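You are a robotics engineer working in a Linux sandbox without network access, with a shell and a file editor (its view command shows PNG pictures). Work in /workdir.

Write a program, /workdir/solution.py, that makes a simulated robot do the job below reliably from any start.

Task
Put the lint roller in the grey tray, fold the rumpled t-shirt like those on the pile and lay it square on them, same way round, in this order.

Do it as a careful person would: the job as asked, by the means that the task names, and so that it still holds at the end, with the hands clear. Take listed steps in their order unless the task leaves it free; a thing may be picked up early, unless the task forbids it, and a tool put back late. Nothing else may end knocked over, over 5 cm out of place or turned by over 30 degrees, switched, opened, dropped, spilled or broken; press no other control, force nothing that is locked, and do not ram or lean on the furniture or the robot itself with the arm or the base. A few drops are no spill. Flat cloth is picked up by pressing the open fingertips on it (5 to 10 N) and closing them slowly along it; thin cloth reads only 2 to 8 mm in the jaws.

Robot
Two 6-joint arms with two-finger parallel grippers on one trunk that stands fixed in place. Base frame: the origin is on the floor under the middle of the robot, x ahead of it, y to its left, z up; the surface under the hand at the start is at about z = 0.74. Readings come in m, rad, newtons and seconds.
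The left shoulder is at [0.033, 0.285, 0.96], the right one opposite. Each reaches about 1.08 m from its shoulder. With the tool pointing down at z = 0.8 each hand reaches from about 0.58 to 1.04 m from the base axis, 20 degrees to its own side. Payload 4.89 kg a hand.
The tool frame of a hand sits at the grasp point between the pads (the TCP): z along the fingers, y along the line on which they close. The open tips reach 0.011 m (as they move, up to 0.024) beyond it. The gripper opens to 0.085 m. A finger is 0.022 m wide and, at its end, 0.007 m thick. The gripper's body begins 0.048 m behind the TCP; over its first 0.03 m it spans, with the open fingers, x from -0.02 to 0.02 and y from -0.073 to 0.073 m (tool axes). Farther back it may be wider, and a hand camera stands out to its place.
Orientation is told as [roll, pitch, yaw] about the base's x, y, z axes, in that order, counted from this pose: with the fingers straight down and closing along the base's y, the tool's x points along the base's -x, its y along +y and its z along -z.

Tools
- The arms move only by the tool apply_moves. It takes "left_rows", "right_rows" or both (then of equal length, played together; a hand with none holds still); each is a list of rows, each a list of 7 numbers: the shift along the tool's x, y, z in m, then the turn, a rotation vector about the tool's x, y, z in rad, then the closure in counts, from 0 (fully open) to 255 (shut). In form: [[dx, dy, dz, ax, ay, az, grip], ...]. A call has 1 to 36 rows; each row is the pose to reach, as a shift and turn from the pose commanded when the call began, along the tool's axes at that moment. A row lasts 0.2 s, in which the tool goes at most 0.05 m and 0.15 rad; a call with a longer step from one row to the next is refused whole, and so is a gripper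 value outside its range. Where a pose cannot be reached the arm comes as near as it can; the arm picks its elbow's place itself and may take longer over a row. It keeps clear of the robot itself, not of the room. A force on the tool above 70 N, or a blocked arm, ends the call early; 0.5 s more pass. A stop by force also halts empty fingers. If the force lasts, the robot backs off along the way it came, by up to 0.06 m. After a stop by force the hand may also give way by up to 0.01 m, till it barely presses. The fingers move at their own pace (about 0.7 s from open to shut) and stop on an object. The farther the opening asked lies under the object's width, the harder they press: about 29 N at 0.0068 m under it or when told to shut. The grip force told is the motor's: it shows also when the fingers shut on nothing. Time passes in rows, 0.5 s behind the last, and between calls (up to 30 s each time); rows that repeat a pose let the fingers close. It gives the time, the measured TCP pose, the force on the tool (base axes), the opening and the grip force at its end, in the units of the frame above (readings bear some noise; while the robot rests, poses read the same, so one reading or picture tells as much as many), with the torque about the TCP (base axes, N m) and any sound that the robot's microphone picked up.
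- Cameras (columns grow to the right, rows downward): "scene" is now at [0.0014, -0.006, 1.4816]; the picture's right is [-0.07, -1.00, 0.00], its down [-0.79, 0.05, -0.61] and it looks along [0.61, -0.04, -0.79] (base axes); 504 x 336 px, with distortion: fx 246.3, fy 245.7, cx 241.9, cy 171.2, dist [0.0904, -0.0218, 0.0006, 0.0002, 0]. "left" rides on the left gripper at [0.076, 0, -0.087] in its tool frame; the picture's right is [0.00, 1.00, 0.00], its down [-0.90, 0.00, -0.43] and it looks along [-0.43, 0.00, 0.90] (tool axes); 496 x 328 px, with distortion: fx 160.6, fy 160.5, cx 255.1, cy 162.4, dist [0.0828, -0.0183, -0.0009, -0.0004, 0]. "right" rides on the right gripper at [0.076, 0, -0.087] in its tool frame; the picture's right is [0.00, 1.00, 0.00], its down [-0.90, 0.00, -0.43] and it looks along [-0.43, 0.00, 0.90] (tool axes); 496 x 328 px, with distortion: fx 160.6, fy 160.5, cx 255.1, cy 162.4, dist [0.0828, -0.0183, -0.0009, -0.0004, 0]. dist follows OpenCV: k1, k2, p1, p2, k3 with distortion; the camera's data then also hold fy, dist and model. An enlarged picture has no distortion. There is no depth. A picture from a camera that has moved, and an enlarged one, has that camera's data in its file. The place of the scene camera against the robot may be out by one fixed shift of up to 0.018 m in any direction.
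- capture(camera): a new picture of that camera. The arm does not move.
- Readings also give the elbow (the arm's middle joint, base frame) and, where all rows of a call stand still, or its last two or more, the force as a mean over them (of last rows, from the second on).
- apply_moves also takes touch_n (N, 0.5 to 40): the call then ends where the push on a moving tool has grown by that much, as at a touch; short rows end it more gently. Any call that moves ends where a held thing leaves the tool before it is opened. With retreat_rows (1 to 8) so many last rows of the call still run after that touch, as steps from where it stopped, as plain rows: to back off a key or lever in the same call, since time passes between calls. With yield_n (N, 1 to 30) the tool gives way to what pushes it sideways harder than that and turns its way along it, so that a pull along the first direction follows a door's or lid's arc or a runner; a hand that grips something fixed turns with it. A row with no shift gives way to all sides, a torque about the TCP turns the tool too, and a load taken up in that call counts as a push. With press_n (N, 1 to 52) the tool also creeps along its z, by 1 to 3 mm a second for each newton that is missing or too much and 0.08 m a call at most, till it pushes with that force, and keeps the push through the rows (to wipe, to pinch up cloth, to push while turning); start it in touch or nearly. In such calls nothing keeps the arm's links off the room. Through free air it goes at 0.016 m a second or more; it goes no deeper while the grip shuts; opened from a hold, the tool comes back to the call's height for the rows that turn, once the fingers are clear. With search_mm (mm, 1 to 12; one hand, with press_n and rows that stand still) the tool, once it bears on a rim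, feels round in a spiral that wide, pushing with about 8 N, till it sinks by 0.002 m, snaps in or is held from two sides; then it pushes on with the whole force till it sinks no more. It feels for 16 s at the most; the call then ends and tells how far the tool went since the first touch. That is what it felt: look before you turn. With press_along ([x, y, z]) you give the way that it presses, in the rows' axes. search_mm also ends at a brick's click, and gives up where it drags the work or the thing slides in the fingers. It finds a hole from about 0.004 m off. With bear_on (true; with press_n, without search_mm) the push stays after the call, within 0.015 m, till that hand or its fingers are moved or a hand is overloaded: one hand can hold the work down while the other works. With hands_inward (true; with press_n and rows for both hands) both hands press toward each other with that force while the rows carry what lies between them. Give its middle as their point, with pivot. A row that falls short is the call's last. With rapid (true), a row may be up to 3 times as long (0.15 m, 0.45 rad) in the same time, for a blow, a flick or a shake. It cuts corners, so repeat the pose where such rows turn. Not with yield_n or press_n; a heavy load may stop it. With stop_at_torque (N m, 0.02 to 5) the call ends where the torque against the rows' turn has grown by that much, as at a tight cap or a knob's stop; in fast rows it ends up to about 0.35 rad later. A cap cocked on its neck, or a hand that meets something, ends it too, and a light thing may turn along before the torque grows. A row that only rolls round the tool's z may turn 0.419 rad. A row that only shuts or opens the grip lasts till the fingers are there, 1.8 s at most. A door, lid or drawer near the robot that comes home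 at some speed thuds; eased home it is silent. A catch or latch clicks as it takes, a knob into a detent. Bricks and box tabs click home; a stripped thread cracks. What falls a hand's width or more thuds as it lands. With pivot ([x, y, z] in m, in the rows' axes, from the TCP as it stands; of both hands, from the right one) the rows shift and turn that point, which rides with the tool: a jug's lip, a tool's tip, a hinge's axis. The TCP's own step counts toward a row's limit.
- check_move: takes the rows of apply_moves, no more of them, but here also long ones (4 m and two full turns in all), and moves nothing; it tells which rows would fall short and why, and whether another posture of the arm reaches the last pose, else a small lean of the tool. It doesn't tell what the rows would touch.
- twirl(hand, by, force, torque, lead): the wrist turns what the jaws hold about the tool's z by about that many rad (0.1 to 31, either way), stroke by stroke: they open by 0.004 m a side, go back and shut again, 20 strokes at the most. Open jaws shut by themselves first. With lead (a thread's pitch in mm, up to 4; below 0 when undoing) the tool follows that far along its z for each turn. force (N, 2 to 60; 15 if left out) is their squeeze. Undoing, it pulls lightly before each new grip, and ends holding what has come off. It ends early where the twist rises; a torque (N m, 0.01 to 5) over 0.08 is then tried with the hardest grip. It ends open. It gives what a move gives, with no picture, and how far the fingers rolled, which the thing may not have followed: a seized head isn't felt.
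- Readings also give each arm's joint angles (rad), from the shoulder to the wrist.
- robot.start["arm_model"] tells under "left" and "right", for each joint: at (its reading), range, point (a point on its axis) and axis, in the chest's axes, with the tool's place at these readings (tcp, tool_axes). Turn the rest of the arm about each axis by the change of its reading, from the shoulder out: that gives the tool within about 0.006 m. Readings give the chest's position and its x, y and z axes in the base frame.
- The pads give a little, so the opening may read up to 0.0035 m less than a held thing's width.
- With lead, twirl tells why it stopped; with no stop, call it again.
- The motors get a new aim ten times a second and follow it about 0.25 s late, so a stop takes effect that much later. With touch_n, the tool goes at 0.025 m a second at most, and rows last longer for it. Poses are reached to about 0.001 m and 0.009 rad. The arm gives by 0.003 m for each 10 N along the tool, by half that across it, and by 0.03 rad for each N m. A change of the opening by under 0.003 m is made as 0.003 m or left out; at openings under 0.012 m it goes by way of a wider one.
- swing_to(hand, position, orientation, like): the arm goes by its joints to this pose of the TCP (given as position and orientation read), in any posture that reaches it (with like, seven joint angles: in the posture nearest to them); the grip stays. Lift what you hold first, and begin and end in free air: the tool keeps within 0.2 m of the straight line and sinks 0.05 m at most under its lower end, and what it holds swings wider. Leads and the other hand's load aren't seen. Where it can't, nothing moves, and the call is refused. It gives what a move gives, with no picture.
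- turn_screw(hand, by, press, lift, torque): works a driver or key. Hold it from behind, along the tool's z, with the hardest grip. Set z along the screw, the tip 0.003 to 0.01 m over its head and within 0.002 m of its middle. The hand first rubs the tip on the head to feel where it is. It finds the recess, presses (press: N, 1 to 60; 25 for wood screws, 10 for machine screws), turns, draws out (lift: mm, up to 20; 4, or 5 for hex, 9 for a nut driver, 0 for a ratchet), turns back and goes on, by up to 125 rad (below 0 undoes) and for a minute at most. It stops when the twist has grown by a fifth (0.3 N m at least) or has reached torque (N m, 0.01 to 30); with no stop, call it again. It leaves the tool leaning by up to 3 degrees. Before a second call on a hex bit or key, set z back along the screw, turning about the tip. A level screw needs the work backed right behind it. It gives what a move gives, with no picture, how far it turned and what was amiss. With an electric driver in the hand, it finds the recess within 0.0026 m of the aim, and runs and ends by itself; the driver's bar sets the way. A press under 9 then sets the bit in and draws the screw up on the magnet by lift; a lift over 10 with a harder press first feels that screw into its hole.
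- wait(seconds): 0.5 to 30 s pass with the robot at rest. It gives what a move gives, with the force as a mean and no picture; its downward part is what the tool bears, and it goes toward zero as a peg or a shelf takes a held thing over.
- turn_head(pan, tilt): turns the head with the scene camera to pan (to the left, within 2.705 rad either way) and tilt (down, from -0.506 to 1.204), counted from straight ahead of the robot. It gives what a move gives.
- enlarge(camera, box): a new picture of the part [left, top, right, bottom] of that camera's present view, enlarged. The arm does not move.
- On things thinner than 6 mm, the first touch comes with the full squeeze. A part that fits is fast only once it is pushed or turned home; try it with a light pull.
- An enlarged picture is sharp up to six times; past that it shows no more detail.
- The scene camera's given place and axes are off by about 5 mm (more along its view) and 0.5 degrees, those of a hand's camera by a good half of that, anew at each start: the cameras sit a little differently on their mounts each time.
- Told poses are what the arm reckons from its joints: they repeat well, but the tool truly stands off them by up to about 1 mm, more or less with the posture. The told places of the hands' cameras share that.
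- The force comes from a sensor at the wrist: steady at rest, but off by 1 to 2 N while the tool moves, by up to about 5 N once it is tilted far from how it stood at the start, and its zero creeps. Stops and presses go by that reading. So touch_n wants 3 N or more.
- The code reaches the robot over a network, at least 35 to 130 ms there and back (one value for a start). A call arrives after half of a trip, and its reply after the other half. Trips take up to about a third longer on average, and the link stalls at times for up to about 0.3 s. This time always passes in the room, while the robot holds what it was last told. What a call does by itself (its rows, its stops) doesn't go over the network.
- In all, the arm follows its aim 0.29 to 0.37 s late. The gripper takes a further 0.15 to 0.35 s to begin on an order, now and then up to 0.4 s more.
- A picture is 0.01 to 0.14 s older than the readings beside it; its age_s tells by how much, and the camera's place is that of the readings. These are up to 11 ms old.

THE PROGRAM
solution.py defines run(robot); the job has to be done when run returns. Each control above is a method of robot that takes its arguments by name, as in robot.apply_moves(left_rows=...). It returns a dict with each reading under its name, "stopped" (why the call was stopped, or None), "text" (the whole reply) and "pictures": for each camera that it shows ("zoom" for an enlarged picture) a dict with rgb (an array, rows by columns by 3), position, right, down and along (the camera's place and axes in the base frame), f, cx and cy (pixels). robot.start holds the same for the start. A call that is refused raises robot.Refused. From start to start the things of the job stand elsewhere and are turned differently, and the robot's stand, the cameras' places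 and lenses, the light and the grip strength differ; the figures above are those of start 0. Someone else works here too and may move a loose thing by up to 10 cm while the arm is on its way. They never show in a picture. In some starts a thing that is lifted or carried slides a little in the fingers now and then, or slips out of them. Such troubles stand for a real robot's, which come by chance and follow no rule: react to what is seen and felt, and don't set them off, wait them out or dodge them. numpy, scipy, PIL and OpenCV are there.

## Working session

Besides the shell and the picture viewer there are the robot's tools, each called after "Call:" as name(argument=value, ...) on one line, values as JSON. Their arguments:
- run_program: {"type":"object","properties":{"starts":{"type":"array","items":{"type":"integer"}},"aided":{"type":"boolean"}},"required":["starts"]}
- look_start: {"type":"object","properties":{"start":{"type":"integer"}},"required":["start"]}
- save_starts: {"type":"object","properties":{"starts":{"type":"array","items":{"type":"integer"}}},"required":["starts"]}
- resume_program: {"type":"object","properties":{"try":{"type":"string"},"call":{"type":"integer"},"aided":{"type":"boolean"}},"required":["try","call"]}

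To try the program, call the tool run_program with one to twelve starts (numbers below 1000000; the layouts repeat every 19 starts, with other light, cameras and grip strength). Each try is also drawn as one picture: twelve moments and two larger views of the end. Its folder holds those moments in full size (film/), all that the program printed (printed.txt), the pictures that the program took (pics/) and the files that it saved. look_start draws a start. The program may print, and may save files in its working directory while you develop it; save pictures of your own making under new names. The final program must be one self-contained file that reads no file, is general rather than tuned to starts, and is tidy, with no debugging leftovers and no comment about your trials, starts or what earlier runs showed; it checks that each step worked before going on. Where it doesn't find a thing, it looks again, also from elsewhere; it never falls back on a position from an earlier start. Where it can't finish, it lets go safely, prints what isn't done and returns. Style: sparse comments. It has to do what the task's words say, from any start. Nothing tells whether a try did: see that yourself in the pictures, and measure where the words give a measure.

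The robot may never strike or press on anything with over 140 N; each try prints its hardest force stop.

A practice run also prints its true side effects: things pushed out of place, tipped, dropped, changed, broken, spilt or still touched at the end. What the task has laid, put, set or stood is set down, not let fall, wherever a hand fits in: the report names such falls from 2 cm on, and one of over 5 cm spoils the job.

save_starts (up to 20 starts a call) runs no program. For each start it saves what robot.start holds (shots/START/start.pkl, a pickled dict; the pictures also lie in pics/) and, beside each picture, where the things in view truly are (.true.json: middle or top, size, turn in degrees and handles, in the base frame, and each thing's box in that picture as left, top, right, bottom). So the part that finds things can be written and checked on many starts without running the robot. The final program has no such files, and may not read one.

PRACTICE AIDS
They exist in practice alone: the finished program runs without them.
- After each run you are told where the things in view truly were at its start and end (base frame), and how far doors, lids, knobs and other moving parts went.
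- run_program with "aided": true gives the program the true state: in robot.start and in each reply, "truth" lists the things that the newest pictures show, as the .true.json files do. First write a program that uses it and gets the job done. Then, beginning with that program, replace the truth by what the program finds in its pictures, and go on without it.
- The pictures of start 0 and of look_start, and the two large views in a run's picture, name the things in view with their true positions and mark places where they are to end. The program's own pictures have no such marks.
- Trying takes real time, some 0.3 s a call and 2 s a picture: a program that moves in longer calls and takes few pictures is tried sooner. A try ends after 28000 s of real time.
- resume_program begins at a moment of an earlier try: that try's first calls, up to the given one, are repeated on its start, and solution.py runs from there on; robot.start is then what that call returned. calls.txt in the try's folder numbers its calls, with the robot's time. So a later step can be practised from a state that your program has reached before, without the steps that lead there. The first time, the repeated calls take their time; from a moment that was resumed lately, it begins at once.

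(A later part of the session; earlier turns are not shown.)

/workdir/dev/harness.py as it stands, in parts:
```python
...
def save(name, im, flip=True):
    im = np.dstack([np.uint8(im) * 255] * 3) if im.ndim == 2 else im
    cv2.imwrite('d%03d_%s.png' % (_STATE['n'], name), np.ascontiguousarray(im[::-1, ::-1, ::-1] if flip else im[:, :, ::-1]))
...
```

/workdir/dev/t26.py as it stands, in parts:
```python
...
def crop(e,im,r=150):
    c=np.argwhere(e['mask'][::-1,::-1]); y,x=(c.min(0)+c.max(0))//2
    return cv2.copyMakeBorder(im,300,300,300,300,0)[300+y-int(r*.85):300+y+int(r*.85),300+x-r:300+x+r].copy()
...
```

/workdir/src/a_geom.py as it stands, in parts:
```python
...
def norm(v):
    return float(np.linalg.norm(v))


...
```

```bash
cd /workdir; grep -m2 '^# hang' runs/024_start1028/log.txt | cut -c1-300; cat > /tmp/h.py <<'EOF'
import re,glob,numpy as np,sys
num=re.compile(r'-?\d+\.?\d*(?:e-?\d+)?')
for d in sorted(glob.glob('runs/02[34]*_*')):
    out=[];last=None;t=0
    for l in open(d+'/log.txt'):
        m=re.match(r'(\d+) \w+ r(\d+) t([\d.]+)',l)
        if m: n,t=int(m[1]),float(m[3]); continue
        w=l.split()
        if len(w)<2 or w[0]!='#': continue
        if w[1]=='taut': last=w; continue
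        if last: out.append('=%s'%last[2][1:5]); last=None
        if w[1]=='hang':
            v=np.array([float(x) for x in num.findall(l[6:])])
            if len(v)>=18:
                out.append(' ['+' '.join('%.0f'%(100*np.linalg.norm(c-v[:3])) for c in v[3:15].reshape(4,3))+']')
            else: out.append(' [?]')
        if w[1]=='state': out.append(' |%d'%t+('N' if w[2]=='None' else ''))
        if w[1]=='TROUBLE': out.append('!')
    print(d[5:].replace('start',''),''.join(out)[:420])
EOF
python3 /tmp/h.py
```

```text
# hang [0.617 0.048 1.575] None
# hang [0.552 0.304 1.580] None
023_1008  |47N [?]=.758! [?]=.686 [?]=.718 [?]=.709 [?]=.777 |251=.640 |290! [?]=.662 [?]=.647 [?]=.752 |429N [?]=.755 |495=.565 |530 [?]=.727 |597 [?]=.726 |658
023_1009  |62N [?]=.717 [?]=.719 [?]=.665 [?]=.680 |225=.569 |253=.614 |289=.568 |332 |360 [?]=.604 [?]=.803 |463=.573 |496=.543! [?]=.706 [?]! |576N [?]=.576 [?]=.689 [?]=.723 |706N
023_1010 ! |62N [?]=.740 |122N [?]=.752 |189N [?]=.731 |260N [?]=.755 |321N [?]=.777 |389=.613 |432=.586 |465 |491
023_1011  |50N [?]=.774 |110N [?]=.757 |170N [?]=.749 |236N [?]=.785 |297N [?]=.762 |363N [?]=.760 |423N [?]! [?]=.776 |516N [?]=.745 |580N [?]=.797 |652
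023_1012  |51N [?]=.707 [?]=.737 |152N [?]=.742 |212=.495 |247! [?]=.576 [?]=.715 [?]=.809 |383=.591 |418! [?]=.576 [?]=.804 |522=.597 |568! [?]=.576 [?]=.800 |673
023_1013  |45N [?]=.784 |108=.646!! |154=.600!! |193=.623!! |231! [?]=.763 |295N [?]=.772 |359=.585!! |403=.626! |437=.588!! |483=.593!! |525=.581!! |562 [?]=.737 |623
023_1014  |47N [?]=.774 |113=.631 |153=.599 |191 |220
023_1015  |50N [?]=.731 |105=.629 |139=.585 |176 |215
023_1016  |60N [?]=.696 [?]=.801 |158=.515 |195 [?]=.720 |255N [?]=.790 |332=.516 |366! [?]=.732 |426 [?]=.762 |486N [?]=.763 |547=.585 |581=.623 |614
023_1017  |45N! |70 [?]=.662 [?]=.712 [?]! |164N [?]=.741 |223N [?]=.761 |281N [?]=.784 |342=.495! [?]=.792 |417=.584 |453=.615 |482=.561 |512 |539
023_1018 ! |69N [?]=.625 [?]=.793 |170=.628 |204=.589 |238 |279 [?]=.627 [?]=.800 |375=.650 |416=.613 |451 |480
023_1019  |46N [?]=.654! [?]=.757 |143=.629 |185=.596 |223! [?]=.586 [?]=.774 |325N [?]=.805 |389=.602 |422 |450
024_1020 ! |62N [?]=.707 [?]! [?]=.806 |204=.637 |245=.582 |288 |321
024_1021  |52N [?]! [?]=.602 [?]=.661 [?]=.770 |225=.566 |265=.577 |304! |337
024_1022  |49N [?]=.752 [?]=.746 [?]=.782 |202=.611 |241=.573 |277! [?]=.635 [?]=.726 [?]=.677 [?]! |471N [?]=.803 |547
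024_1023  |50N [?]=.758 [?]=.770 |160=.627 |200=.587 |240 |272
024_1024  |48N [?]=.709 [?]=.809 |147=.636 |190=.581 |223 |257
024_1025  |49N [?]=.712 [?]=.749 [?]=.679 [?]=.732 [?]=.704 |268=.608 |299=.550 |340! |360 |391
024_1026  |50N [?]=.713 [?]=.718 [?]=.700 [?]=.783 |240=.638 |289=.592 |323 |356! |409N |429N [?] [?]! [?]=.782 |541
024_1027  |51N [?]=.725 [?]! |125 [?]! |158N [?]=.670 [?]! [?]=.759 [?]! |338N [?]=.717 [?]=.784 |440=.632 |474=.579 |509 |552! |619N |641N
024_1028  |60N [?]=.705 [?]=.796 |167 [?]=.758 [?]=.752 [?]=.757 [?]=.670 [?]=.674 |401N [?]=.726 [?]=.725 [?]=.744 [?]=.742 [?]=.758 |630
024_1030  |52N [?]=.716 [?]=.742 [?]=.781 |210=.622 |247=.589 |284 |311
024_1032  |47N [?]=.729 [?]! [?]=.757 [?]! |211N [?]=.669 [?]=.764 |318N [?]=.776 |386=.588 |426 |458
024_1035  |60N [?]=.702 [?]=.684! [?]! |196N [?]=.662 [?]=.743 [?]=.721 [?]! |347N [?]=.739 [?]=.743 [?]=.729 [?]=.766 |533=.600 |565
```

```bash
cd /workdir; python3 - <<'EOF'
import re
def show(s,a,b):
    L=[l.split() for l in open(f'/workdir/runs/025_start{s}/calls.txt') if re.match(r'\d',l)]
    o=[]
    for p,l in zip(L,L[1:]):
        if a<=float(l[1])<=b: o.append(f"{l[3][:2]}{float(l[1])-float(p[1]):.1f}")
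    print(s,a,' '.join(o))
show(1053,393,441); show(1049,342,386); show(1056,302,348);show(1055,483,529)
show(1051,476,503);show(1051,502,558); show(1051,748,778);show(1051,777,870); show(1051,1230,1255);show(1051,1254,1330); show(1051,1392,1550)
show(1046,1332,1408)
EOF
head -3 runs/025_start1051/calls.txt; cat src/a_geom.py | sed -n 1,175p | grep -n 'class Arm' ; sed -n '/^class Arm/,$p' src/a_geom.py; grep -h 'out of reach' runs/0[12]*/log.txt | cut -c1-260 | sort | uniq | tail -12
```

```text
1053 393 ap1.9 ca0.1 en0.0 ap2.8 ap1.7 ap0.9 ap4.1 ap1.8 ap1.7 ap1.3 ch0.1 ap6.3 ch0.1 ap5.3 ch0.1 ap2.3 ap2.7 ap2.3 ap2.2 ap1.9 ap1.5 ap2.3 ap1.8 ap1.3 ca0.1 en0.1 ap2.1 ca0.1 en0.1
1049 342 ap2.3 ap1.8 ap3.0 ap1.3 ap1.0 ap1.3 ch0.1 ap6.3 ch0.1 ap5.4 ch0.0 ap2.4 ch0.1 ap1.9 ap1.7 ap2.8 ap1.9 ap1.5 ap2.6 ap1.9 ap1.3 ca0.1 en0.1 ap2.2 ca0.1 en0.1
1056 302 ap2.2 ca0.0 en0.0 ap2.9 ap1.7 ap0.9 ap3.0 ap1.9 ap0.9 ap2.2 ch0.1 ap6.3 ch0.1 ap5.4 ch0.1 ap2.3 ap1.9 ap1.7 ap2.7 ap1.9 ap1.5 ap2.5 ap1.9 ap1.3 ca0.1 en0.0 ap2.2 ca0.1 en0.0
1055 483 ap2.3 ap2.7 ap3.1 ap2.0 ap0.9 ap1.3 ch0.2 ap6.3 ch0.2 ap5.5 ch0.1 ap2.3 ap2.1 ap1.8 ap2.8 ap1.9 ap1.6 ap2.5 ap1.9 ap2.0 ca0.1 en0.2 ap2.2 ca0.1 en0.1
1051 476 ch1.5 ap2.9 ch0.0 ap1.7 ch0.1 ap4.3 ch0.1 ap0.9 ch0.1 ap1.0 ch0.1 ap1.3 ch0.1 ap4.1 ap4.3 ch0.0 ap2.3 ap1.9 ca0.1 ca0.1
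1051 502 ap1.9 ca0.1 ca0.1 ap2.2 ap1.9 ca0.1 en0.1 ap2.4 ap2.7 ap5.1 ap1.5 ap1.9 ca0.1 en0.0 ap2.0 ap2.6 ap3.4 ap1.9 ap0.8 ap1.3 ap5.8 ap1.0 ap3.9 ap4.1 ap4.3 ap2.1 ap2.0 ca0.1 ca0.1 ap2.1 ca0.1
1051 748 ap2.3 ca0.1 ca0.1 ch1.6 ap2.7 ch0.1 ap1.7 ap0.9 ch0.1 ap5.6 ch0.0 ap1.1 ch0.1 ap0.9 ch0.0 ap1.3 ch0.1 ap4.1 ap4.3 ch0.1 ap2.3 ap1.9 ca0.1 ca0.1
1051 777 ap1.9 ca0.1 ca0.1 ap2.4 ap2.0 ca0.0 en0.1 ap2.4 ap2.7 ap4.9 ap1.6 ap2.0 ca0.0 en0.1 ap3.1 ap1.7 ap4.1 ap1.7 ap0.9 ap1.3 ap5.9 ap5.3 ap2.3 ap2.1 ap1.5 ap1.7 ap1.5 ap1.5 ap1.1 ap2.7 ca0.1 ca0.1 ap2.0 ca0.1 ca0.1 ap1.3 ca0.1 ca0.1 ap2.0 ap2.1 ap2.1 ap2.9 ap1.0 ap2.9 ap1.5 ap0.9 ap1.3 ap6.3 ap4.3 ap2.1 ap1.8 ca0.0 en0.1
1051 1230 ch1.7 ap2.0 ch0.0 ap1.7 ch0.1 ap3.3 ch0.1 ap1.8 ch0.0 ap1.3 ch0.1 ap3.3 ch0.1 ap4.3 ch0.1 ap2.3 ap1.9 ca0.1 ca0.1
1051 1254 ap2.4 ap2.0 ca0.1 en0.1 ap2.4 ap2.7 ap4.1 ap1.5 ap1.9 ca0.1 en0.1 ap2.9 ap1.7 ap4.2 ap1.9 ap1.3 ap1.7 ap1.3 ch0.1 ap7.1 ch0.1 ap5.3 ch0.1 ap2.3 ch0.1 ap2.0 ap1.7 ap1.7 ap1.5 ap1.5 ap1.1 ap2.8 ca0.1 ca0.0 ap2.5 ca0.1 ca0.1 ap3.0 ap0.9 ap3.0 ca0.1 ca0.1 ap2.4 ca0.1 ca0.1 ap3.0
1051 1392 ap1.1 ca0.1 ca0.1 ap2.3 ca0.0 ca0.1 ap2.0 ap2.8 ap1.3 ap3.0 ap4.3 ap1.3 ap0.9 ap1.3 ap6.0 ap4.3 ap2.1 ap1.4 ca0.1 en0.1 ap2.5 ap2.7 ap4.1 ap1.5 ap1.7 ca0.1 en0.1 ap2.8 ca0.1 ca0.1 ap3.1 ap2.2 ap1.3 ap3.0 ap0.9 ap0.9 ap2.9 ap1.5 ap1.3 ap6.0 ap6.2 ca0.0 ap2.4 ap1.7 ap4.4 ap0.9 ap1.3 ap1.3 ap3.5 ap1.5 ap3.6 ap4.3 ap5.8 ca0.0 ap3.3 ap1.7 ap0.9 ap3.7 ap0.9 ap1.3 ap2.2 ap3.0 ap0.9 ap0.9 ap0.9 ap0.9 ap0.9 ap0.9 ap0.9 ap0.9 ap0.9 ap0.9 ap5.3 ap4.9 ap3.6 ap1.5 ap1.1 ap1.1 ap2.0 ca0.1 ca0.1 ap1.8 ap1.1
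1046 1332 ap2.0 ca0.1 ca0.1 ap2.9 ap2.0 ca0.1 en0.1 ap2.5 ap2.8 ap2.6 ap1.5 ap2.7 ca0.1 en0.1 ap2.5 ap2.8 ap4.7 ap1.6 ap2.0 ca0.1 en0.1 ap3.1 ap1.8 ap0.9 ap4.1 ap1.7 ap1.6 ap2.2 ap1.4 ch0.1 ap6.0 ch0.2 ap1.6 ch0.1 ap4.4 ap3.5 ap4.4 ap2.1 ap2.0 ca0.1 ca0.1 ap2.3 ca0.1 en0.1
1 1.2 s apply_moves
2 1.2 s capture
3 1.3 s capture
79:class Arm:
class Arm:
    """Closed-form kinematics of one arm, elbow up."""

    def __init__(self, hand, start):
        model = start['arm_model'][hand]
        point = np.array(model['point']) + start['chest position']
        self.side = SIDE[hand]
        self.base = point[0]
        self.limits = np.array(model['range'])[[0, 1, 3, 4, 5, 6]]
        axis = np.array(model['axis'])

        def length(i, j):
            return norm(np.cross(point[j] - point[i], axis[i]))
        self.upper, self.fore = length(1, 3), length(3, 4)
        self.offset = abs((point[5] - point[0]) @ axis[1])
        tcp = np.array(model['tcp']) + start['chest position']
        self.hand = abs((tcp - point[5]) @ axis[6])
        self.wrist = abs((point[6] - point[5]) @ axis[5])

    def solve(self, p, R):
        """Joint angles, the links' end points and the reach to spare; None if out of range."""
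        z = R[:, 2]
        centre = p - self.hand * z - self.base
        out = centre[0] ** 2 + centre[1] ** 2 - self.offset ** 2
        if out < 0.005:
            return None
        out = np.sqrt(out)
        pan = heading(centre) + self.side * np.arctan2(self.offset, out)
        e, n = at(along(pan), 0), at(across(along(pan)), 0)
        sideways = self.side * (z @ n)
        if abs(sideways) > 0.93:
            return None
        phi = np.arctan2(-z[2], z @ e)
        w = np.sin(phi) * e + np.cos(phi) * UP
        a, b = out - self.wrist * np.sin(phi), centre[2] - self.wrist * np.cos(phi)
        spare = self.upper + self.fore - np.hypot(a, b)
        bend = (a * a + b * b - self.upper ** 2 - self.fore ** 2) / (2 * self.upper * self.fore)
        if abs(bend) > 0.998:
            return None
        elbow = np.arccos(bend)
        lift = np.arctan2(a, b) - np.arctan2(self.fore * np.sin(elbow), self.upper + self.fore * bend)
        x = R[:, 0]
        roll = np.arctan2(self.side * (x @ np.cross(z, w)), -x @ w)
        q = np.array([-self.side * pan, lift, elbow, lift + elbow + np.pi / 2 - phi,
                      np.pi / 2 + np.arcsin(sideways), roll])
        if np.any(q < self.limits[:, 0] + 0.05) or np.any(q > self.limits[:, 1] - 0.05):
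            return None
        joint = self.upper * (np.sin(lift) * e + np.cos(lift) * UP)
        inward = -self.side * self.offset * n
        chain = [inward, joint + inward, joint, a * e + b * UP, a * e + b * UP + inward, centre]
        return q, np.array(chain + [p - 0.03 * z - self.base]) + self.base, spare

    def reaches(self, p, R, spare=0.012):
        found = self.solve(p, R)
        return found is not None and found[2] >= spare

    def within_roll(self, xy, yaw):
        """That yaw of the tool, cut to what the wrist can roll at this place."""
        pan = heading(xy - self.base[:2]) + self.side * self.offset / max(norm(xy - self.base[:2]), 0.3)
        return pan + float(np.clip(yaw - pan, -2.8, 2.8))

    def lean_to_reach(self, p, R, most=2.2):
        """R, leaning outward just as far as the reach needs."""
        axis = at(across(unit((p - self.base)[:2])), 0)
        for spare in (0.025, 0.008):
            for lean in np.arange(0, most + 0.01, 0.04):
                leaning = rotation(-lean * axis) @ R
                if self.reaches(p, leaning, spare):
                    return leaning
        return None
   !! left hand out of reach, approached as far as the arm can: row 1 (row 1: the arm would meet the other arm; short by 0.002 m and 0.087 rad)
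   !! left hand out of reach, approached as far as the arm can: row 1 (row 1: the arm would meet the other arm; short by 0.002 m and 0.105 rad)
   !! left hand out of reach, approached as far as the arm can: row 1 (row 1: the arm would meet the other arm; short by 0.003 m and 0.087 rad)
   !! left hand out of reach, approached as far as the arm can: row 1 (row 1: the arm would meet the other arm; short by 0.003 m and 0.105 rad)
   !! left hand out of reach, approached as far as the arm can: row 1 (row 1: the arm would meet the other arm; short by 0.003 m and 0.122 rad)
   !! left hand out of reach, approached as far as the arm can: row 10 (row 10: the arm would meet the other arm; short by 0.012 m and 0.017 rad)
   !! left hand out of reach, approached as far as the arm can: row 12 (row 12: the arm would meet the other arm; short by 0.01 m and 0.017 rad)
   !! left hand out of reach, approached as far as the arm can: row 3 (row 3: the arm would meet the other arm; short by 0.017 m and 0.017 rad)
   !! left hand out of reach, approached as far as the arm can: row 4 (row 4: the arm would meet the other arm; short by 0.018 m and 0.105 rad)
   !! right hand out of reach, approached as far as the arm can: row 8 (row 8: the arm would meet the other arm; short by 0.017 m and 0.035 rad)
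   !! right hand out of reach, approached as far as the arm can: row 9 (row 9: the arm would meet the robot's body; short by 0.006 m and 0.0 rad)
# OUT halve the middle of the shirt is out of reach
```

```bash
cd /workdir; cat dev/t13.py; cat dev/fake.py | head -80; cat dev/build.py dev/p.py; cat dev/harness.py; python3 -c "
from PIL import Image
im=Image.open('runs/025_start1051/film.png')
W=Image.new('RGB',(1800,600))
W.paste(im.crop((650,200,950,400)).resize((900,600),Image.LANCZOS),(0,0));W.paste(im.crop((650,400,950,600)).resize((900,600),Image.LANCZOS),(900,0));W.save('/tmp/z.png')"
```

```text
"""dry run of each step with synthetic shirts"""
exec(open('/workdir/dev/fake.py').read())
import traceback
exec(open('/workdir/dev/p.py').read())
_note=note
def note(*a):
    if a[0] in ('halve','goal','push'): _note(*a)
    if a[0]=='turn': f.out=a[1]
_am=Fake.apply_moves
def am(s,**kw):
    p0={h:(s.p[h],s.R[h]) for h in HANDS}; n=len(kw.get('left_rows') or kw.get('right_rows')); worst=9; last=None
    for i in range(n):
        poses={h:(p0[h][0]+p0[h][1]@kw[h+'_rows'][i][:3],p0[h][1]@rotation(kw[h+'_rows'][i][3:6])) if h+'_rows' in kw else p0[h] for h in HANDS}
        c=s.H.clearance(poses)
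        if c<worst: worst,wp=c,poses
        q=[s.H.arm[h].solve(*poses[h]) for h in HANDS]
        if None not in q:
            q=np.array([x[0] for x in q])
            if last is not None and abs(q-last).max()>1.5: print('   JUMP',s.step,np.round(q-last,1))
            last=q
    if worst<-0.004: print('   CLEAR',s.step,round(worst,3),np.round(wp['left'][0],2),np.round(wp['right'][0],2))
    kw.pop('press_n',None)
    return _am(s,**kw)
Fake.apply_moves=am
def poly(frame,kind):
    te=[(top_edge(u),u) for u in np.linspace(-.36,.36,73)]
    L=.66 if kind=='open' else .363
    pts=te+[(-.274,.283),(-.25,.245),(-L,.245),(-L,-.245),(-.25,-.245),(-.274,-.283)]
    return np.array([frame.place(a,b) for a,b in pts])
def shirt(job,pg,printed=True):
    g=job.grid; m=g.fill(pg)&job.on_table(g,0.002); top=types.SimpleNamespace(grid=g,seen=m|True,tint=np.float32(m)*.3,rgb=np.zeros(g.shape+(3,),np.uint8))
    s=Shirt(top,m); s.collar=lambda c=s.collar: (setattr(s,"printed",False),c(),setattr(s,"printed",printed))[1]; s.printed=printed; s.print_at=pg[:41].mean(0); s.collar_left=0; return s
YAW={3:-.09,4:.1,7:.17,5:0,17:-.02,0:-.035}
PILES={7:(.679,-.485),0:(.617,-.577),1:(.852,-.692),2:(.672,-.168),3:(.652,-.481),5:(.735,-.635),6:(.456,-.548),9:(.645,-.085),14:(.699,-.605),15:(.775,-.376)}
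OUT=float(os.environ.get('OUT',.28))
for i,side in itertools.product([int(a) for a in sys.argv[1:]] or PILES,(-1,1)):
    T=truth(i); tx,ty=T['grey tray']['centre'][:2]; print('=====',i,side); c0=time.process_time()
    f=Fake(start(i),None); job=Job(f); job.table=(tx-.215,tx+.535,ty-1.05,ty+.25); job.grid=Grid((tx-.365,ty-1.08),(tx+.535,ty+.28),.003)
    job.tray=Box((tx,ty+.175),.3,.127,0); job.pile=job.home=job.waiting=Box(PILES[i] if i in PILES else T['folded blue t-shirt']['centre'][:2],.353,.273,YAW.get(i,0.03)); job.pile_z=.779
    job.picture=lambda c: None; job.slide_tray=lambda g: None; job.turns=0; job.stacked=True
    def mp(z,b=0): 
        job.go(Leg(right=job.over('right', job.pile.place(0.01, 0), 0.42), pace=FAST)); return shirt(job,job.pile.corners())
    job.measure_pile=mp
    _taut=job.tauten
    def tauten(line,*a): f.taut=line.width+0.07; r=_taut(line,*a); f.taut=9; return r
    job.tauten=tauten; f.taut=9
    _lay=job.stretch
    def stretch(*a): f.line=_lay(*a); return f.line
    job.stretch=stretch
    def lookpose():
        x,y=job.place; goals={h:job.over(h,(min(x,0.8),y+0.21*SIDE[h]),0.42) for h in HANDS}
        job.go(Leg({h:Goal(goal.p,tool(INWARD[h]),OPEN) for h,goal in goals.items()},FAST))
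    def see(pics):
        h=max(HANDS,key=lambda h:f.p[h][2]-10*(f.o[h]>0.02)); return shirt(job,Box(f.p[h][:2]-[0,SIDE[h]*.22],.1,.36,0).corners())
    job.see_shirt=see
    _plan=job.halving_plan
    def plan(*a): f.plan=_plan(*a); return f.plan
    job.halving_plan=plan
    def laid(out):
        L=f.line; hem=L.place(0.02,-side*(L.width/2+.015)); yaw=L.yaw+side*np.pi/2+side*np.arctan2(out-.245,.66+top_edge(out)); fr=Box(hem,0,0,yaw); return Box(fr.place(.66,side*.245),0,0,yaw)
    try:
        t=f.clock; times=[]
        def step(n):
            global t
            if hasattr(f,'step'): times.append((f.step,round(f.clock-t)))
            t=f.clock; f.step=n
        step('room'); job.make_room()
        step('shake'); job.place=c=np.array(T['blue work t-shirt']['centre'][:2]); lookpose()
        job.shake_out(shirt(job,Box(c,.3,.22,0.3).corners())); lookpose()
        step('turn'); L=f.line; yaw=L.yaw+side*2.4; hem=L.place(0.03,-side*0.39); fr=Box(hem,0,0,yaw); fr=Box(fr.place(.66,-side*.245),0,0,yaw)
        two=bool(os.environ.get('TWO'))
        s=shirt(job,poly(fr,'open'),two); s.outline=s.outline[L.local(s.outline)[:,0]<0.04]
        print('   first: line',np.round(L.centre,2),'sleeve',np.round(fr.place(-.16,side*.36),2),'near',round(job.table[0],2))
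        job.turn_over(s,fr); lookpose()
        if two:
            step('turn2'); fr=laid(.2); job.turn_over(shirt(job,poly(fr,'open'),False),fr); lookpose()
        step('halve'); fr=laid(f.out); s=shirt(job,poly(fr,'open')); col=s.collar()
        print('   open: out',f.out,'collar',np.round(fr.centre,2),'room',np.round(job.room(),2),'cover',s.cover(col,job.table[0]))
        try: job.halve(s,col); lookpose()
        except OutOfReach:
            print('   turn round'); job.turn_round(s,col); continue
        step('pile'); take,lay,way=f.plan; fr=Box(lay.place(way*.345,0),0,0,wrap(lay.yaw+(way<0)*np.pi)); s=shirt(job,poly(fr,'half')); s.print_at=fr.place(-.19,.03); job.fold_onto_pile(s,*job.halved(s)); job.pat_down()
        step('redo')
        if os.environ.get('REDO'): job.clear_pile(None)
        step('home'); job.pile_back(); job.stand_clear(); step('end'); print('   pile',np.round(job.pile.centre-job.home.centre,3))
    except Exception: traceback.print_exc(limit=-3,file=sys.stdout)
    print('clock',round(f.clock),f.calls,times,'cpu',round(time.process_time()-c0,1))
"""Kinematic dry run: catches crashes and reach trouble; pictures are redrawn from a flat top view of a saved run."""
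exec(open('/workdir/dev/lib.py').read())
class Refused(Exception): pass
class Fake:
    Refused=Refused
    def __init__(s, st, scene):
        s.start=st; s.H=Hands(types.SimpleNamespace(start=st)); s.clock=0; s.scene=scene
        s.p=dict(s.H.p); s.R=dict(s.H.R); s.o={h:OPEN for h in HANDS}; s.calls=0
    def reply(s,**k):
        o={'clock':s.clock,'stopped':None,'text':'','pictures':{}}
        for h in HANDS:
            o[h+'_position']=list(s.p[h]); o[h+'_orientation']=list(Rotation.from_matrix(s.R[h]@DOWNWARD.T).as_euler('xyz')); o[h+'_force']=[0,-SIDE[h]*max(0,60*(norm(s.p['left']-s.p['right'])-getattr(s,'taut',0.5))),0]; o[h+'_finger_force']=8; o[h+'_opening']=max(s.o[h],0.004)
        o.update(k); return o
    def apply_moves(s,rapid=False,touch_n=None,**kw):
        s.calls+=1; k={}
        for h in HANDS:
            rows=kw.get(h+'_rows')
            if rows is None: continue
            assert 1<=len(rows)<=36
            p0,R0=s.p[h],s.R[h]; lp,lR=p0,R0
            for r in rows:
                p=p0+R0@r[:3]; R=R0@rotation(r[3:6]); m=3 if rapid else 1
                if norm(p-lp)>0.05*m+1e-6 or norm(rotvec(lR.T@R))>0.15*m+1e-6: raise Refused('long step')
                if s.H.arm[h].solve(p,R) is None: print('   UNREACHABLE row',h,np.round(p,3))
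                lp,lR=p,R
                if touch_n==4 and p[2]<(0.764 if h=='left' else 0.802): k={'stopped':'as was asked'}; break
            s.p[h],s.R[h],s.o[h]=lp,lR,OPEN*(1-r[6]/255); n=len(rows)
        s.clock+=0.5+0.2*n
        return s.reply(**k)
    def cam(s,c):
        pic=dict(s.start['pictures'][c])
        if c!='scene':
            p,R=s.p[c],s.R[c]; pic.update(position=p+R@[0.076,0,-0.087],right=R@[0,1,0],down=R@unit([-.9,0,-.43]),along=R@unit([-.43,0,.9]))
        return pic
    def draw(s,pic,shape):
        v,u=np.indices(shape); d=((u-pic['cx'])/pic['f'])[...,None]*pic['right']+((v-pic['cy'])/pic['f'])[...,None]*pic['down']+np.array(pic['along'])
        t=(0.75-pic['position'][2])/np.minimum(d[...,2],-1e-3); xy=np.array(pic['position'][:2])+t[...,None]*d[...,:2]
        grid,rgb=s.scene(s)
        return dict(pic,dist=None,fy=pic['f'],rgb=cv2.remap(rgb,np.float32(grid.pixels(xy)),None,cv2.INTER_LINEAR,borderValue=(90,90,90)))
    def capture(s,camera):
        pic=s.cam(camera); return s.reply(pictures={camera:s.draw(pic,pic['rgb'].shape[:2])})
    def enlarge(s,camera,box):
        pic=s.cam(camera); k=500/max(box[2]-box[0],box[3]-box[1]); pic.update(f=pic['f']*k,cx=(pic['cx']-box[0])*k,cy=(pic['cy']-box[1])*k)
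        return s.reply(pictures={'zoom':s.draw(pic,(int(k*(box[3]-box[1])),int(k*(box[2]-box[0]))))})
    def turn_head(s,**k): return s.reply()
    def wait(s,seconds): s.clock+=seconds; return s.reply()
    def check_move(s,**k): return {'text':'every row is in reach'}
import sys,glob
src=''.join(open(f).read() for f in sorted(glob.glob('/workdir/src/*.py')))
if len(sys.argv)>1 and sys.argv[1]=='final':
    src=''.join(l for l in src.splitlines(True) if not l.rstrip().endswith('#D'))
else:
    for f in sys.argv[1:]: src+='\n'+open(f).read()
    src+='\n'+open('/workdir/dev/harness.py').read()
compile(src,'solution.py','exec')
open('/workdir/solution.py','w').write(src)
PATIENCE = 540
import time as _time, pickle as _pickle, traceback as _tb
_T0 = _time.time()
_LOG = open('log.txt', 'a')
_STATE = {'n': 0, 'truth': None}
def _fmt(v):
    if isinstance(v, (float, np.floating)): return '%.4g' % v if abs(v) > 10 else '%.3f' % v
    if isinstance(v, (np.ndarray, tuple, list)): return '[' + ' '.join(_fmt(x) for x in v) + ']'
    if isinstance(v, dict): return '{' + ', '.join(f'{k}:{_fmt(x)}' for k, x in v.items()) + '}'
    return str(v)
def note(*a): _LOG.write('# ' + ' '.join(_fmt(x) for x in a) + '\n'); _LOG.flush()
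def save(name, im, flip=True):
    im = np.dstack([np.uint8(im) * 255] * 3) if im.ndim == 2 else im
    cv2.imwrite('d%03d_%s.png' % (_STATE['n'], name), np.ascontiguousarray(im[::-1, ::-1, ::-1] if flip else im[:, :, ::-1]))
def true_shirt(): return _STATE['truth']
def true_pile(): return _STATE.get('pile')
def keep(name, obj): _pickle.dump(obj, open('k%03d_%s.pkl' % (_STATE['n'], name), 'wb'))
class Proxy:
    def __init__(s, robot):
        s._r = robot; s.start = robot.start; s.Refused = robot.Refused; s._f = open('replies.pkl', 'ab'); s._old = []
        if robot.start['clock'] > 0:
            import glob, os, re
            number = re.search(r'start(\d+)', os.getcwd()).group(1)
            for d in sorted(glob.glob('/workdir/runs/%s_start%s' % (globals().get('RESUME', '*'), number))):
                if os.path.abspath(d) == os.getcwd(): continue
                old = []
                with open(d + '/replies.pkl', 'rb') as f:
                    while True:
                        try: old.append(_pickle.load(f))
                        except Exception: break
                hit = [int(l.split()[0]) for l in open(d + '/calls.txt') if l[:1].isdigit() and abs(float(l.split()[1]) - robot.start['clock']) < 0.051]
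                if hit: s._old = old[:hit[-1] + 1]; break
            note('resumed', d, len(s._old) - 1, robot.start['clock'])
            s.start = s._replayed()
        else: s._store('start', {}, robot.start)
    def _replayed(s):
        r = s._old.pop(0); _pickle.dump(r, s._f); s._f.flush(); _STATE['n'] = r[0]; o = dict(r[3])
        for t in o.get('truth') or []:
            if t['name'] == 'blue work t-shirt': _STATE['truth'] = t
        o['pictures'] = {c: dict(p, rgb=cv2.imdecode(p['rgb'], 1)) for c, p in o['pictures'].items()}
        return o
    def skip(s, hands):
        while s._old:
            o = s._replayed()
            if 'left_position' in o: hands.now = o
        for h in HANDS:
            hands.sync(h); hands.wanted[h] = hands.R[h]; hands.opening[h] = hands.gap(h) if hands.gap(h) > 0.015 else SHUT
    def _store(s, name, kw, o):
        if o.get('truth'): _STATE['pile'] = [(t['centre'], t['yaw']) for t in o['truth'] if t['name'].startswith('folded')]
        for t in o.get('truth') or []:
            if t['name'] == 'blue work t-shirt': _STATE['truth'] = t
        d = dict(o)
        d['pictures'] = {c: dict(p, rgb=cv2.imencode('.png', np.asarray(p['rgb'], np.uint8), [cv2.IMWRITE_PNG_COMPRESSION, 1])[1]) for c, p in (o.get('pictures') or {}).items()}
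        _pickle.dump((_STATE['n'], name, kw, d), s._f); s._f.flush()
    def __getattr__(s, name):
        f = getattr(s._r, name)
        def call(**kw):
            if s._old:
                if s._old[0][1] != name: raise RuntimeError('replay differs at %d: %s for %s' % (s._old[0][0], name, s._old[0][1]))
                return s._replayed()
            _STATE['n'] += 1
            try: o = f(**kw)
            except Exception as e:
                note('REFUSED', name, e); raise
            s._store(name, kw, o)
            if 'left_position' in o:
                rows = len(kw.get('left_rows') or kw.get('right_rows') or [])
                _LOG.write('%d %s%s r%.0f t%.1f %s %s\n' % (_STATE['n'], name[:5], rows, _time.time() - _T0, o['clock'], ' '.join('%s%s F%s o%.1f' % (h[0].upper(), _fmt(o[h + '_position']), _fmt([str(x) for x in o[h + '_force']]), 1000 * o[h + '_opening']) for h in HANDS if h + '_rows' in kw), (o['stopped'] or '')[:100]))
                for l in o['text'].split('\n'):
                    if (':' not in l[:26] and 'allow a turn' not in l and not l.startswith('stopped')) or 'sound' in l: _LOG.write('   !! ' + l[:200] + '\n')
                _LOG.flush()
            return o
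        return call
_run = run
def run(robot):
    try: _run(Proxy(robot))
    except Exception:
        note('CRASH', _tb.format_exc())
    note('end real', _time.time() - _T0, 'cpu', _time.process_time())
```

View /tmp/z.png

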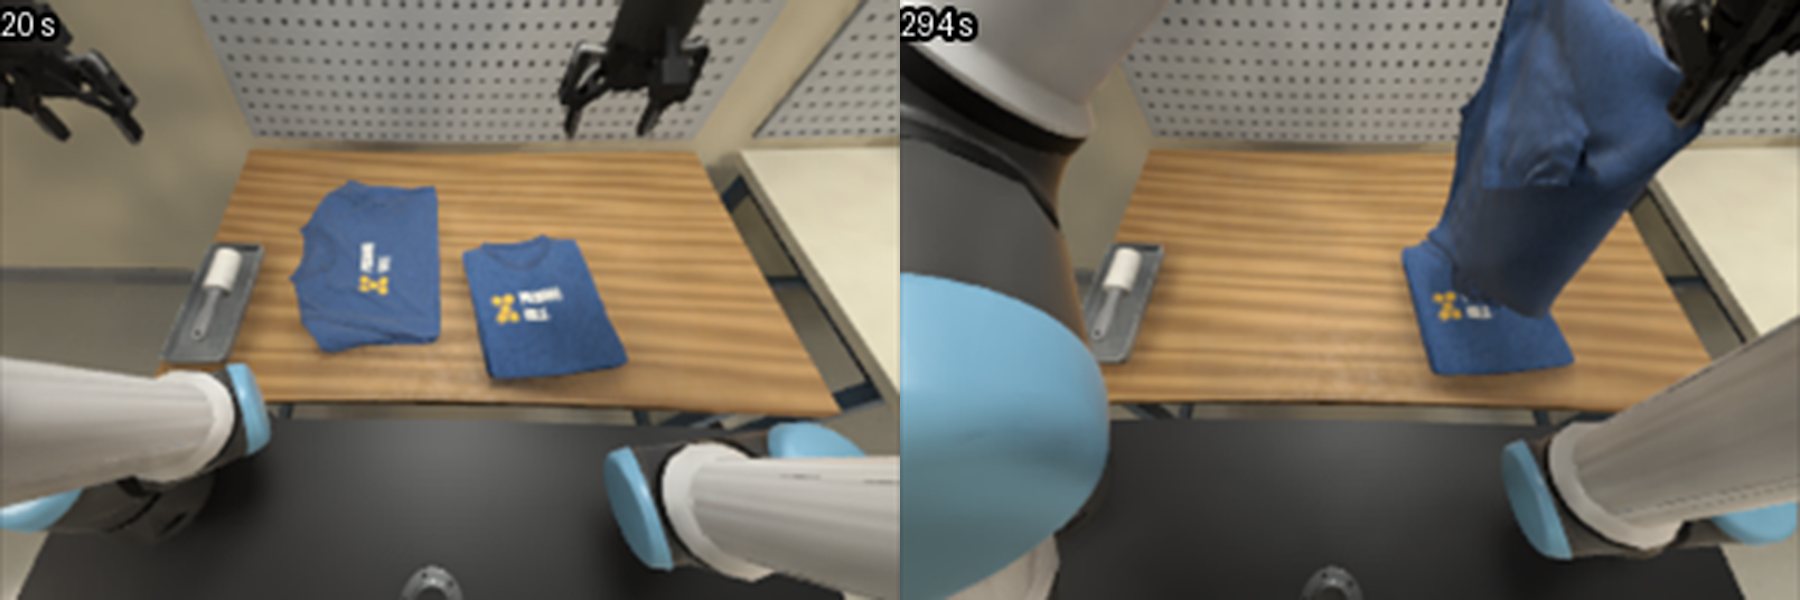

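```bash
cd /workdir; grep -B3 -A1 "robot's body" runs/0[12]*/log.txt | cut -c1-210 | tail -12; grep -h '^# goal' runs/02[2-4]*/log.txt | tr '\n' ' ' | sed 's/# goal//g'; echo; python3 - <<'EOF'
import re,glob
for d in sorted(glob.glob('runs/02[0-4]_*')):
    L=[l for l in open(d+'/log.txt') if l.startswith('#')]
    for i,l in enumerate(L):
        if l.startswith('# halve '):
            for j in range(i+1,min(i+25,len(L))):
                if L[j].startswith('# TROUBLE'): print(d[5:],'TROUBLE');break
                if L[j].startswith('# halved'):
                    nxt=[x.split()[1] for x in L[j+1:j+4]]
                    print(d[5:].replace('start',''),int(d.split('start')[1])%19,L[j][9:].strip()[:120],'OK' if 'goal' in nxt else 'REJ');break
EOF
python3 -c "
from PIL import Image
im=Image.open('runs/025_start1046/film.png')
W=Image.new('RGB',(1800,600))
W.paste(im.crop((330,200,630,400)).resize((900,600),Image.LANCZOS),(0,0));W.paste(im.crop((650,400,950,600)).resize((900,600),Image.LANCZOS),(900,0));W.save('/tmp/z.png')"
```

```text
runs/013_start6/log.txt-# 0.800 0.410 0.000 0.113 every row is in reach
runs/013_start6/log.txt-# 0.800 0.410 -0.100 0.113 every row is in reach
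runs/013_start6/log.txt:# 0.800 0.410 -0.200 -1.000 right hand would fall short: row 1 (row 1: the arm would meet the robot's body; short by 0.05 m and 0.175 rad; another posture of the arm reaches the last pos
runs/013_start6/log.txt:# 0.800 0.410 -0.300 -1.000 right hand would fall short: row 1 (row 1: the arm would meet the robot's body; short by 0.085 m and 0.227 rad; no clear posture reaches the last pose from he
runs/013_start6/log.txt:# 0.800 0.410 -0.400 -1.000 left hand would fall short: row 1 (row 1: the arm would meet the other arm; short by 0.059 m and 0.087 rad; another posture of the arm reaches the last pose) 
runs/013_start6/log.txt-# end real 25.72 cpu 0.442
--
runs/024_start1032/log.txt-275 apply6 r6199 t504.4 L[0.450 0.449 1.141] F[0.2 -0.1 -1.0] o85.1 
runs/024_start1032/log.txt-276 apply4 r6207 t505.9 R[0.309 -0.358 0.849] F[-0.7 0.3 0.5] o25.3 
runs/024_start1032/log.txt-277 apply9 r6243 t508.5 R[0.309 -0.358 0.814] F[-0.1 0.2 1.5] o25.3 
runs/024_start1032/log.txt:   !! right hand out of reach, approached as far as the arm can: row 9 (row 9: the arm would meet the robot's body; short by 0.006 m and 0.0 rad)
runs/024_start1032/log.txt-278 apply6 r6268 t510.6 R[0.308 -0.358 0.928] F[-0.7 -0.1 -0.2] o25.3 
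 [0.553 -0.243] 0.280  [0.519 -0.259] 0.189  [0.648 -0.248] 0.440  [0.586 -0.233] 0.200  [0.651 -0.245] 0.320  [0.674 -0.179] 0.880  [0.517 -0.271] 0.227  [0.570 -0.192] 0.120  [0.645 -0.281] 0.560  [0.651 -0.230] 0.360  [0.658 -0.278] 0.520  [0.698 -0.242] 0.480  [0.585 -0.209] 0.160  [0.604 -0.237] 0.240  [0.701 -0.202] 0.400  [0.613 -0.275] 0.400  [0.751 -0.315] 0.760  [0.543 -0.249] 0.320  [0.453 -0.221] 0.400 
020_191 1 [0.725 -0.118] [-92.27 -92.24] 0.344 0.001 [0.244 0.174] [-0.207 0.033] OK
020_start192 TROUBLE
020_193 3 [0.643 -0.020] [-88.42 -90.44] 0.365 0.001 [0.231 0.253] [-0.198 0.021] OK
020_195 5 [0.699 -0.095] [-88.6 -88.09] 0.365 0.001 [0.251 0.221] [-0.192 0.039] OK
020_197 7 [0.649 0.052] [-87.9 -87.86] 0.352 0.001 [0.260 0.224] [-0.192 0.037] OK
020_start199 TROUBLE
020_205 15 [0.758 0.490] [86.95 87.19] 0.352 0.001 [0.243 0.242] [-0.200 0.043] OK
020_207 17 [0.631 -0.053] [-88.62 -90.32] 0.353 0.001 [0.237 0.238] [-0.195 0.031] OK
022_574 4 [0.601 -0.015] [-87.05 -91.22] 0.352 0.002 [0.220 0.265] [-0.189 0.005] OK
022_578 8 [0.585 -0.063] [-91.82 -89.88] 0.353 0.002 [0.258 0.222] [-0.182 0.054] OK
022_582 12 [0.781 -0.037] [-76.13 -90.47] 0.335 0.001 [0.096 0.392] [-0.167 -0.118] REJ
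022_582 12 [0.629 -0.055] [-89.2 -90.79] 0.350 0.001 [0.237 0.238] [-0.204 0.033] OK
022_586 16 [0.593 -0.019] [-90.19 -89.67] 0.355 0.001 [0.249 0.232] [-0.196 0.040] OK
023_1009 2 [0.732 0.377] [81.09 90.85] 0.353 0.002 [0.263 0.194] [-0.159 0.085] REJ
023_1010 3 [0.632 -0.026] [-91.87 -90.9] 0.358 0.001 [0.242 0.246] [-0.213 0.027] OK
023_start1012 TROUBLE
023_start1012 TROUBLE
023_1014 7 [0.650 0.390] [89.97 87.59] 0.350 0.001 [0.239 0.249] [-0.204 0.033] OK
023_1015 8 [0.606 -0.072] [-87.71 -90.19] 0.355 0.001 [0.227 0.257] [-0.207 0.025] OK
023_1017 10 [0.622 -0.010] [-88.82 -91.76] 0.348 0.002 [0.205 0.282] [-0.198 -0.013] OK
023_1018 11 [0.834 0.248] [62.65 90.17] 0.345 0.003 [0.000 0.000] [-0.116 0.104] REJ
023_1018 11 [0.687 -0.084] [-93.2 -91.66] 0.367 0.001 [0.230 0.254] [-0.211 0.014] OK
023_start1019 TROUBLE
023_1019 12 [0.656 -0.041] [-86.92 -89.46] 0.344 0.001 [0.220 0.261] [-0.203 0.014] OK
024_1020 13 [0.704 -0.087] [-88.66 -91.95] 0.359 0.001 [0.233 0.254] [-0.197 0.033] 1.466 OK
024_start1021 TROUBLE
024_start1022 TROUBLE
024_1023 16 [0.599 -0.025] [-89.57 -89.59] 0.352 0.001 [0.231 0.247] [-0.207 0.026] 3.019 OK
024_1024 17 [0.649 -0.057] [-86.54 -91.6] 0.347 0.001 [0.231 0.250] [-0.201 0.029] 3.746 OK
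024_start1025 TROUBLE
024_1025 18 [0.699 0.028] [-88.43 -90.74] 0.343 0.001 [0.237 0.242] [-0.187 0.038] 2.374 OK
024_1026 0 [0.595 -0.084] [-90.15 -89.44] 0.349 0.002 [0.242 0.236] [-0.193 0.037] 2.380 OK
024_1027 1 [0.758 -0.122] [-90.81 -90.68] 0.340 0.002 [0.246 0.199] [-0.197 0.033] 2.369 OK
024_1030 4 [0.551 -0.031] [-92.21 -90.9] 0.351 0.001 [0.287 0.203] [-0.216 0.060] 5.568 OK
024_1032 6 [0.568 0.343] [91.36 91.85] 0.354 0.001 [0.241 0.241] [-0.209 0.028] 1.993 OK
```

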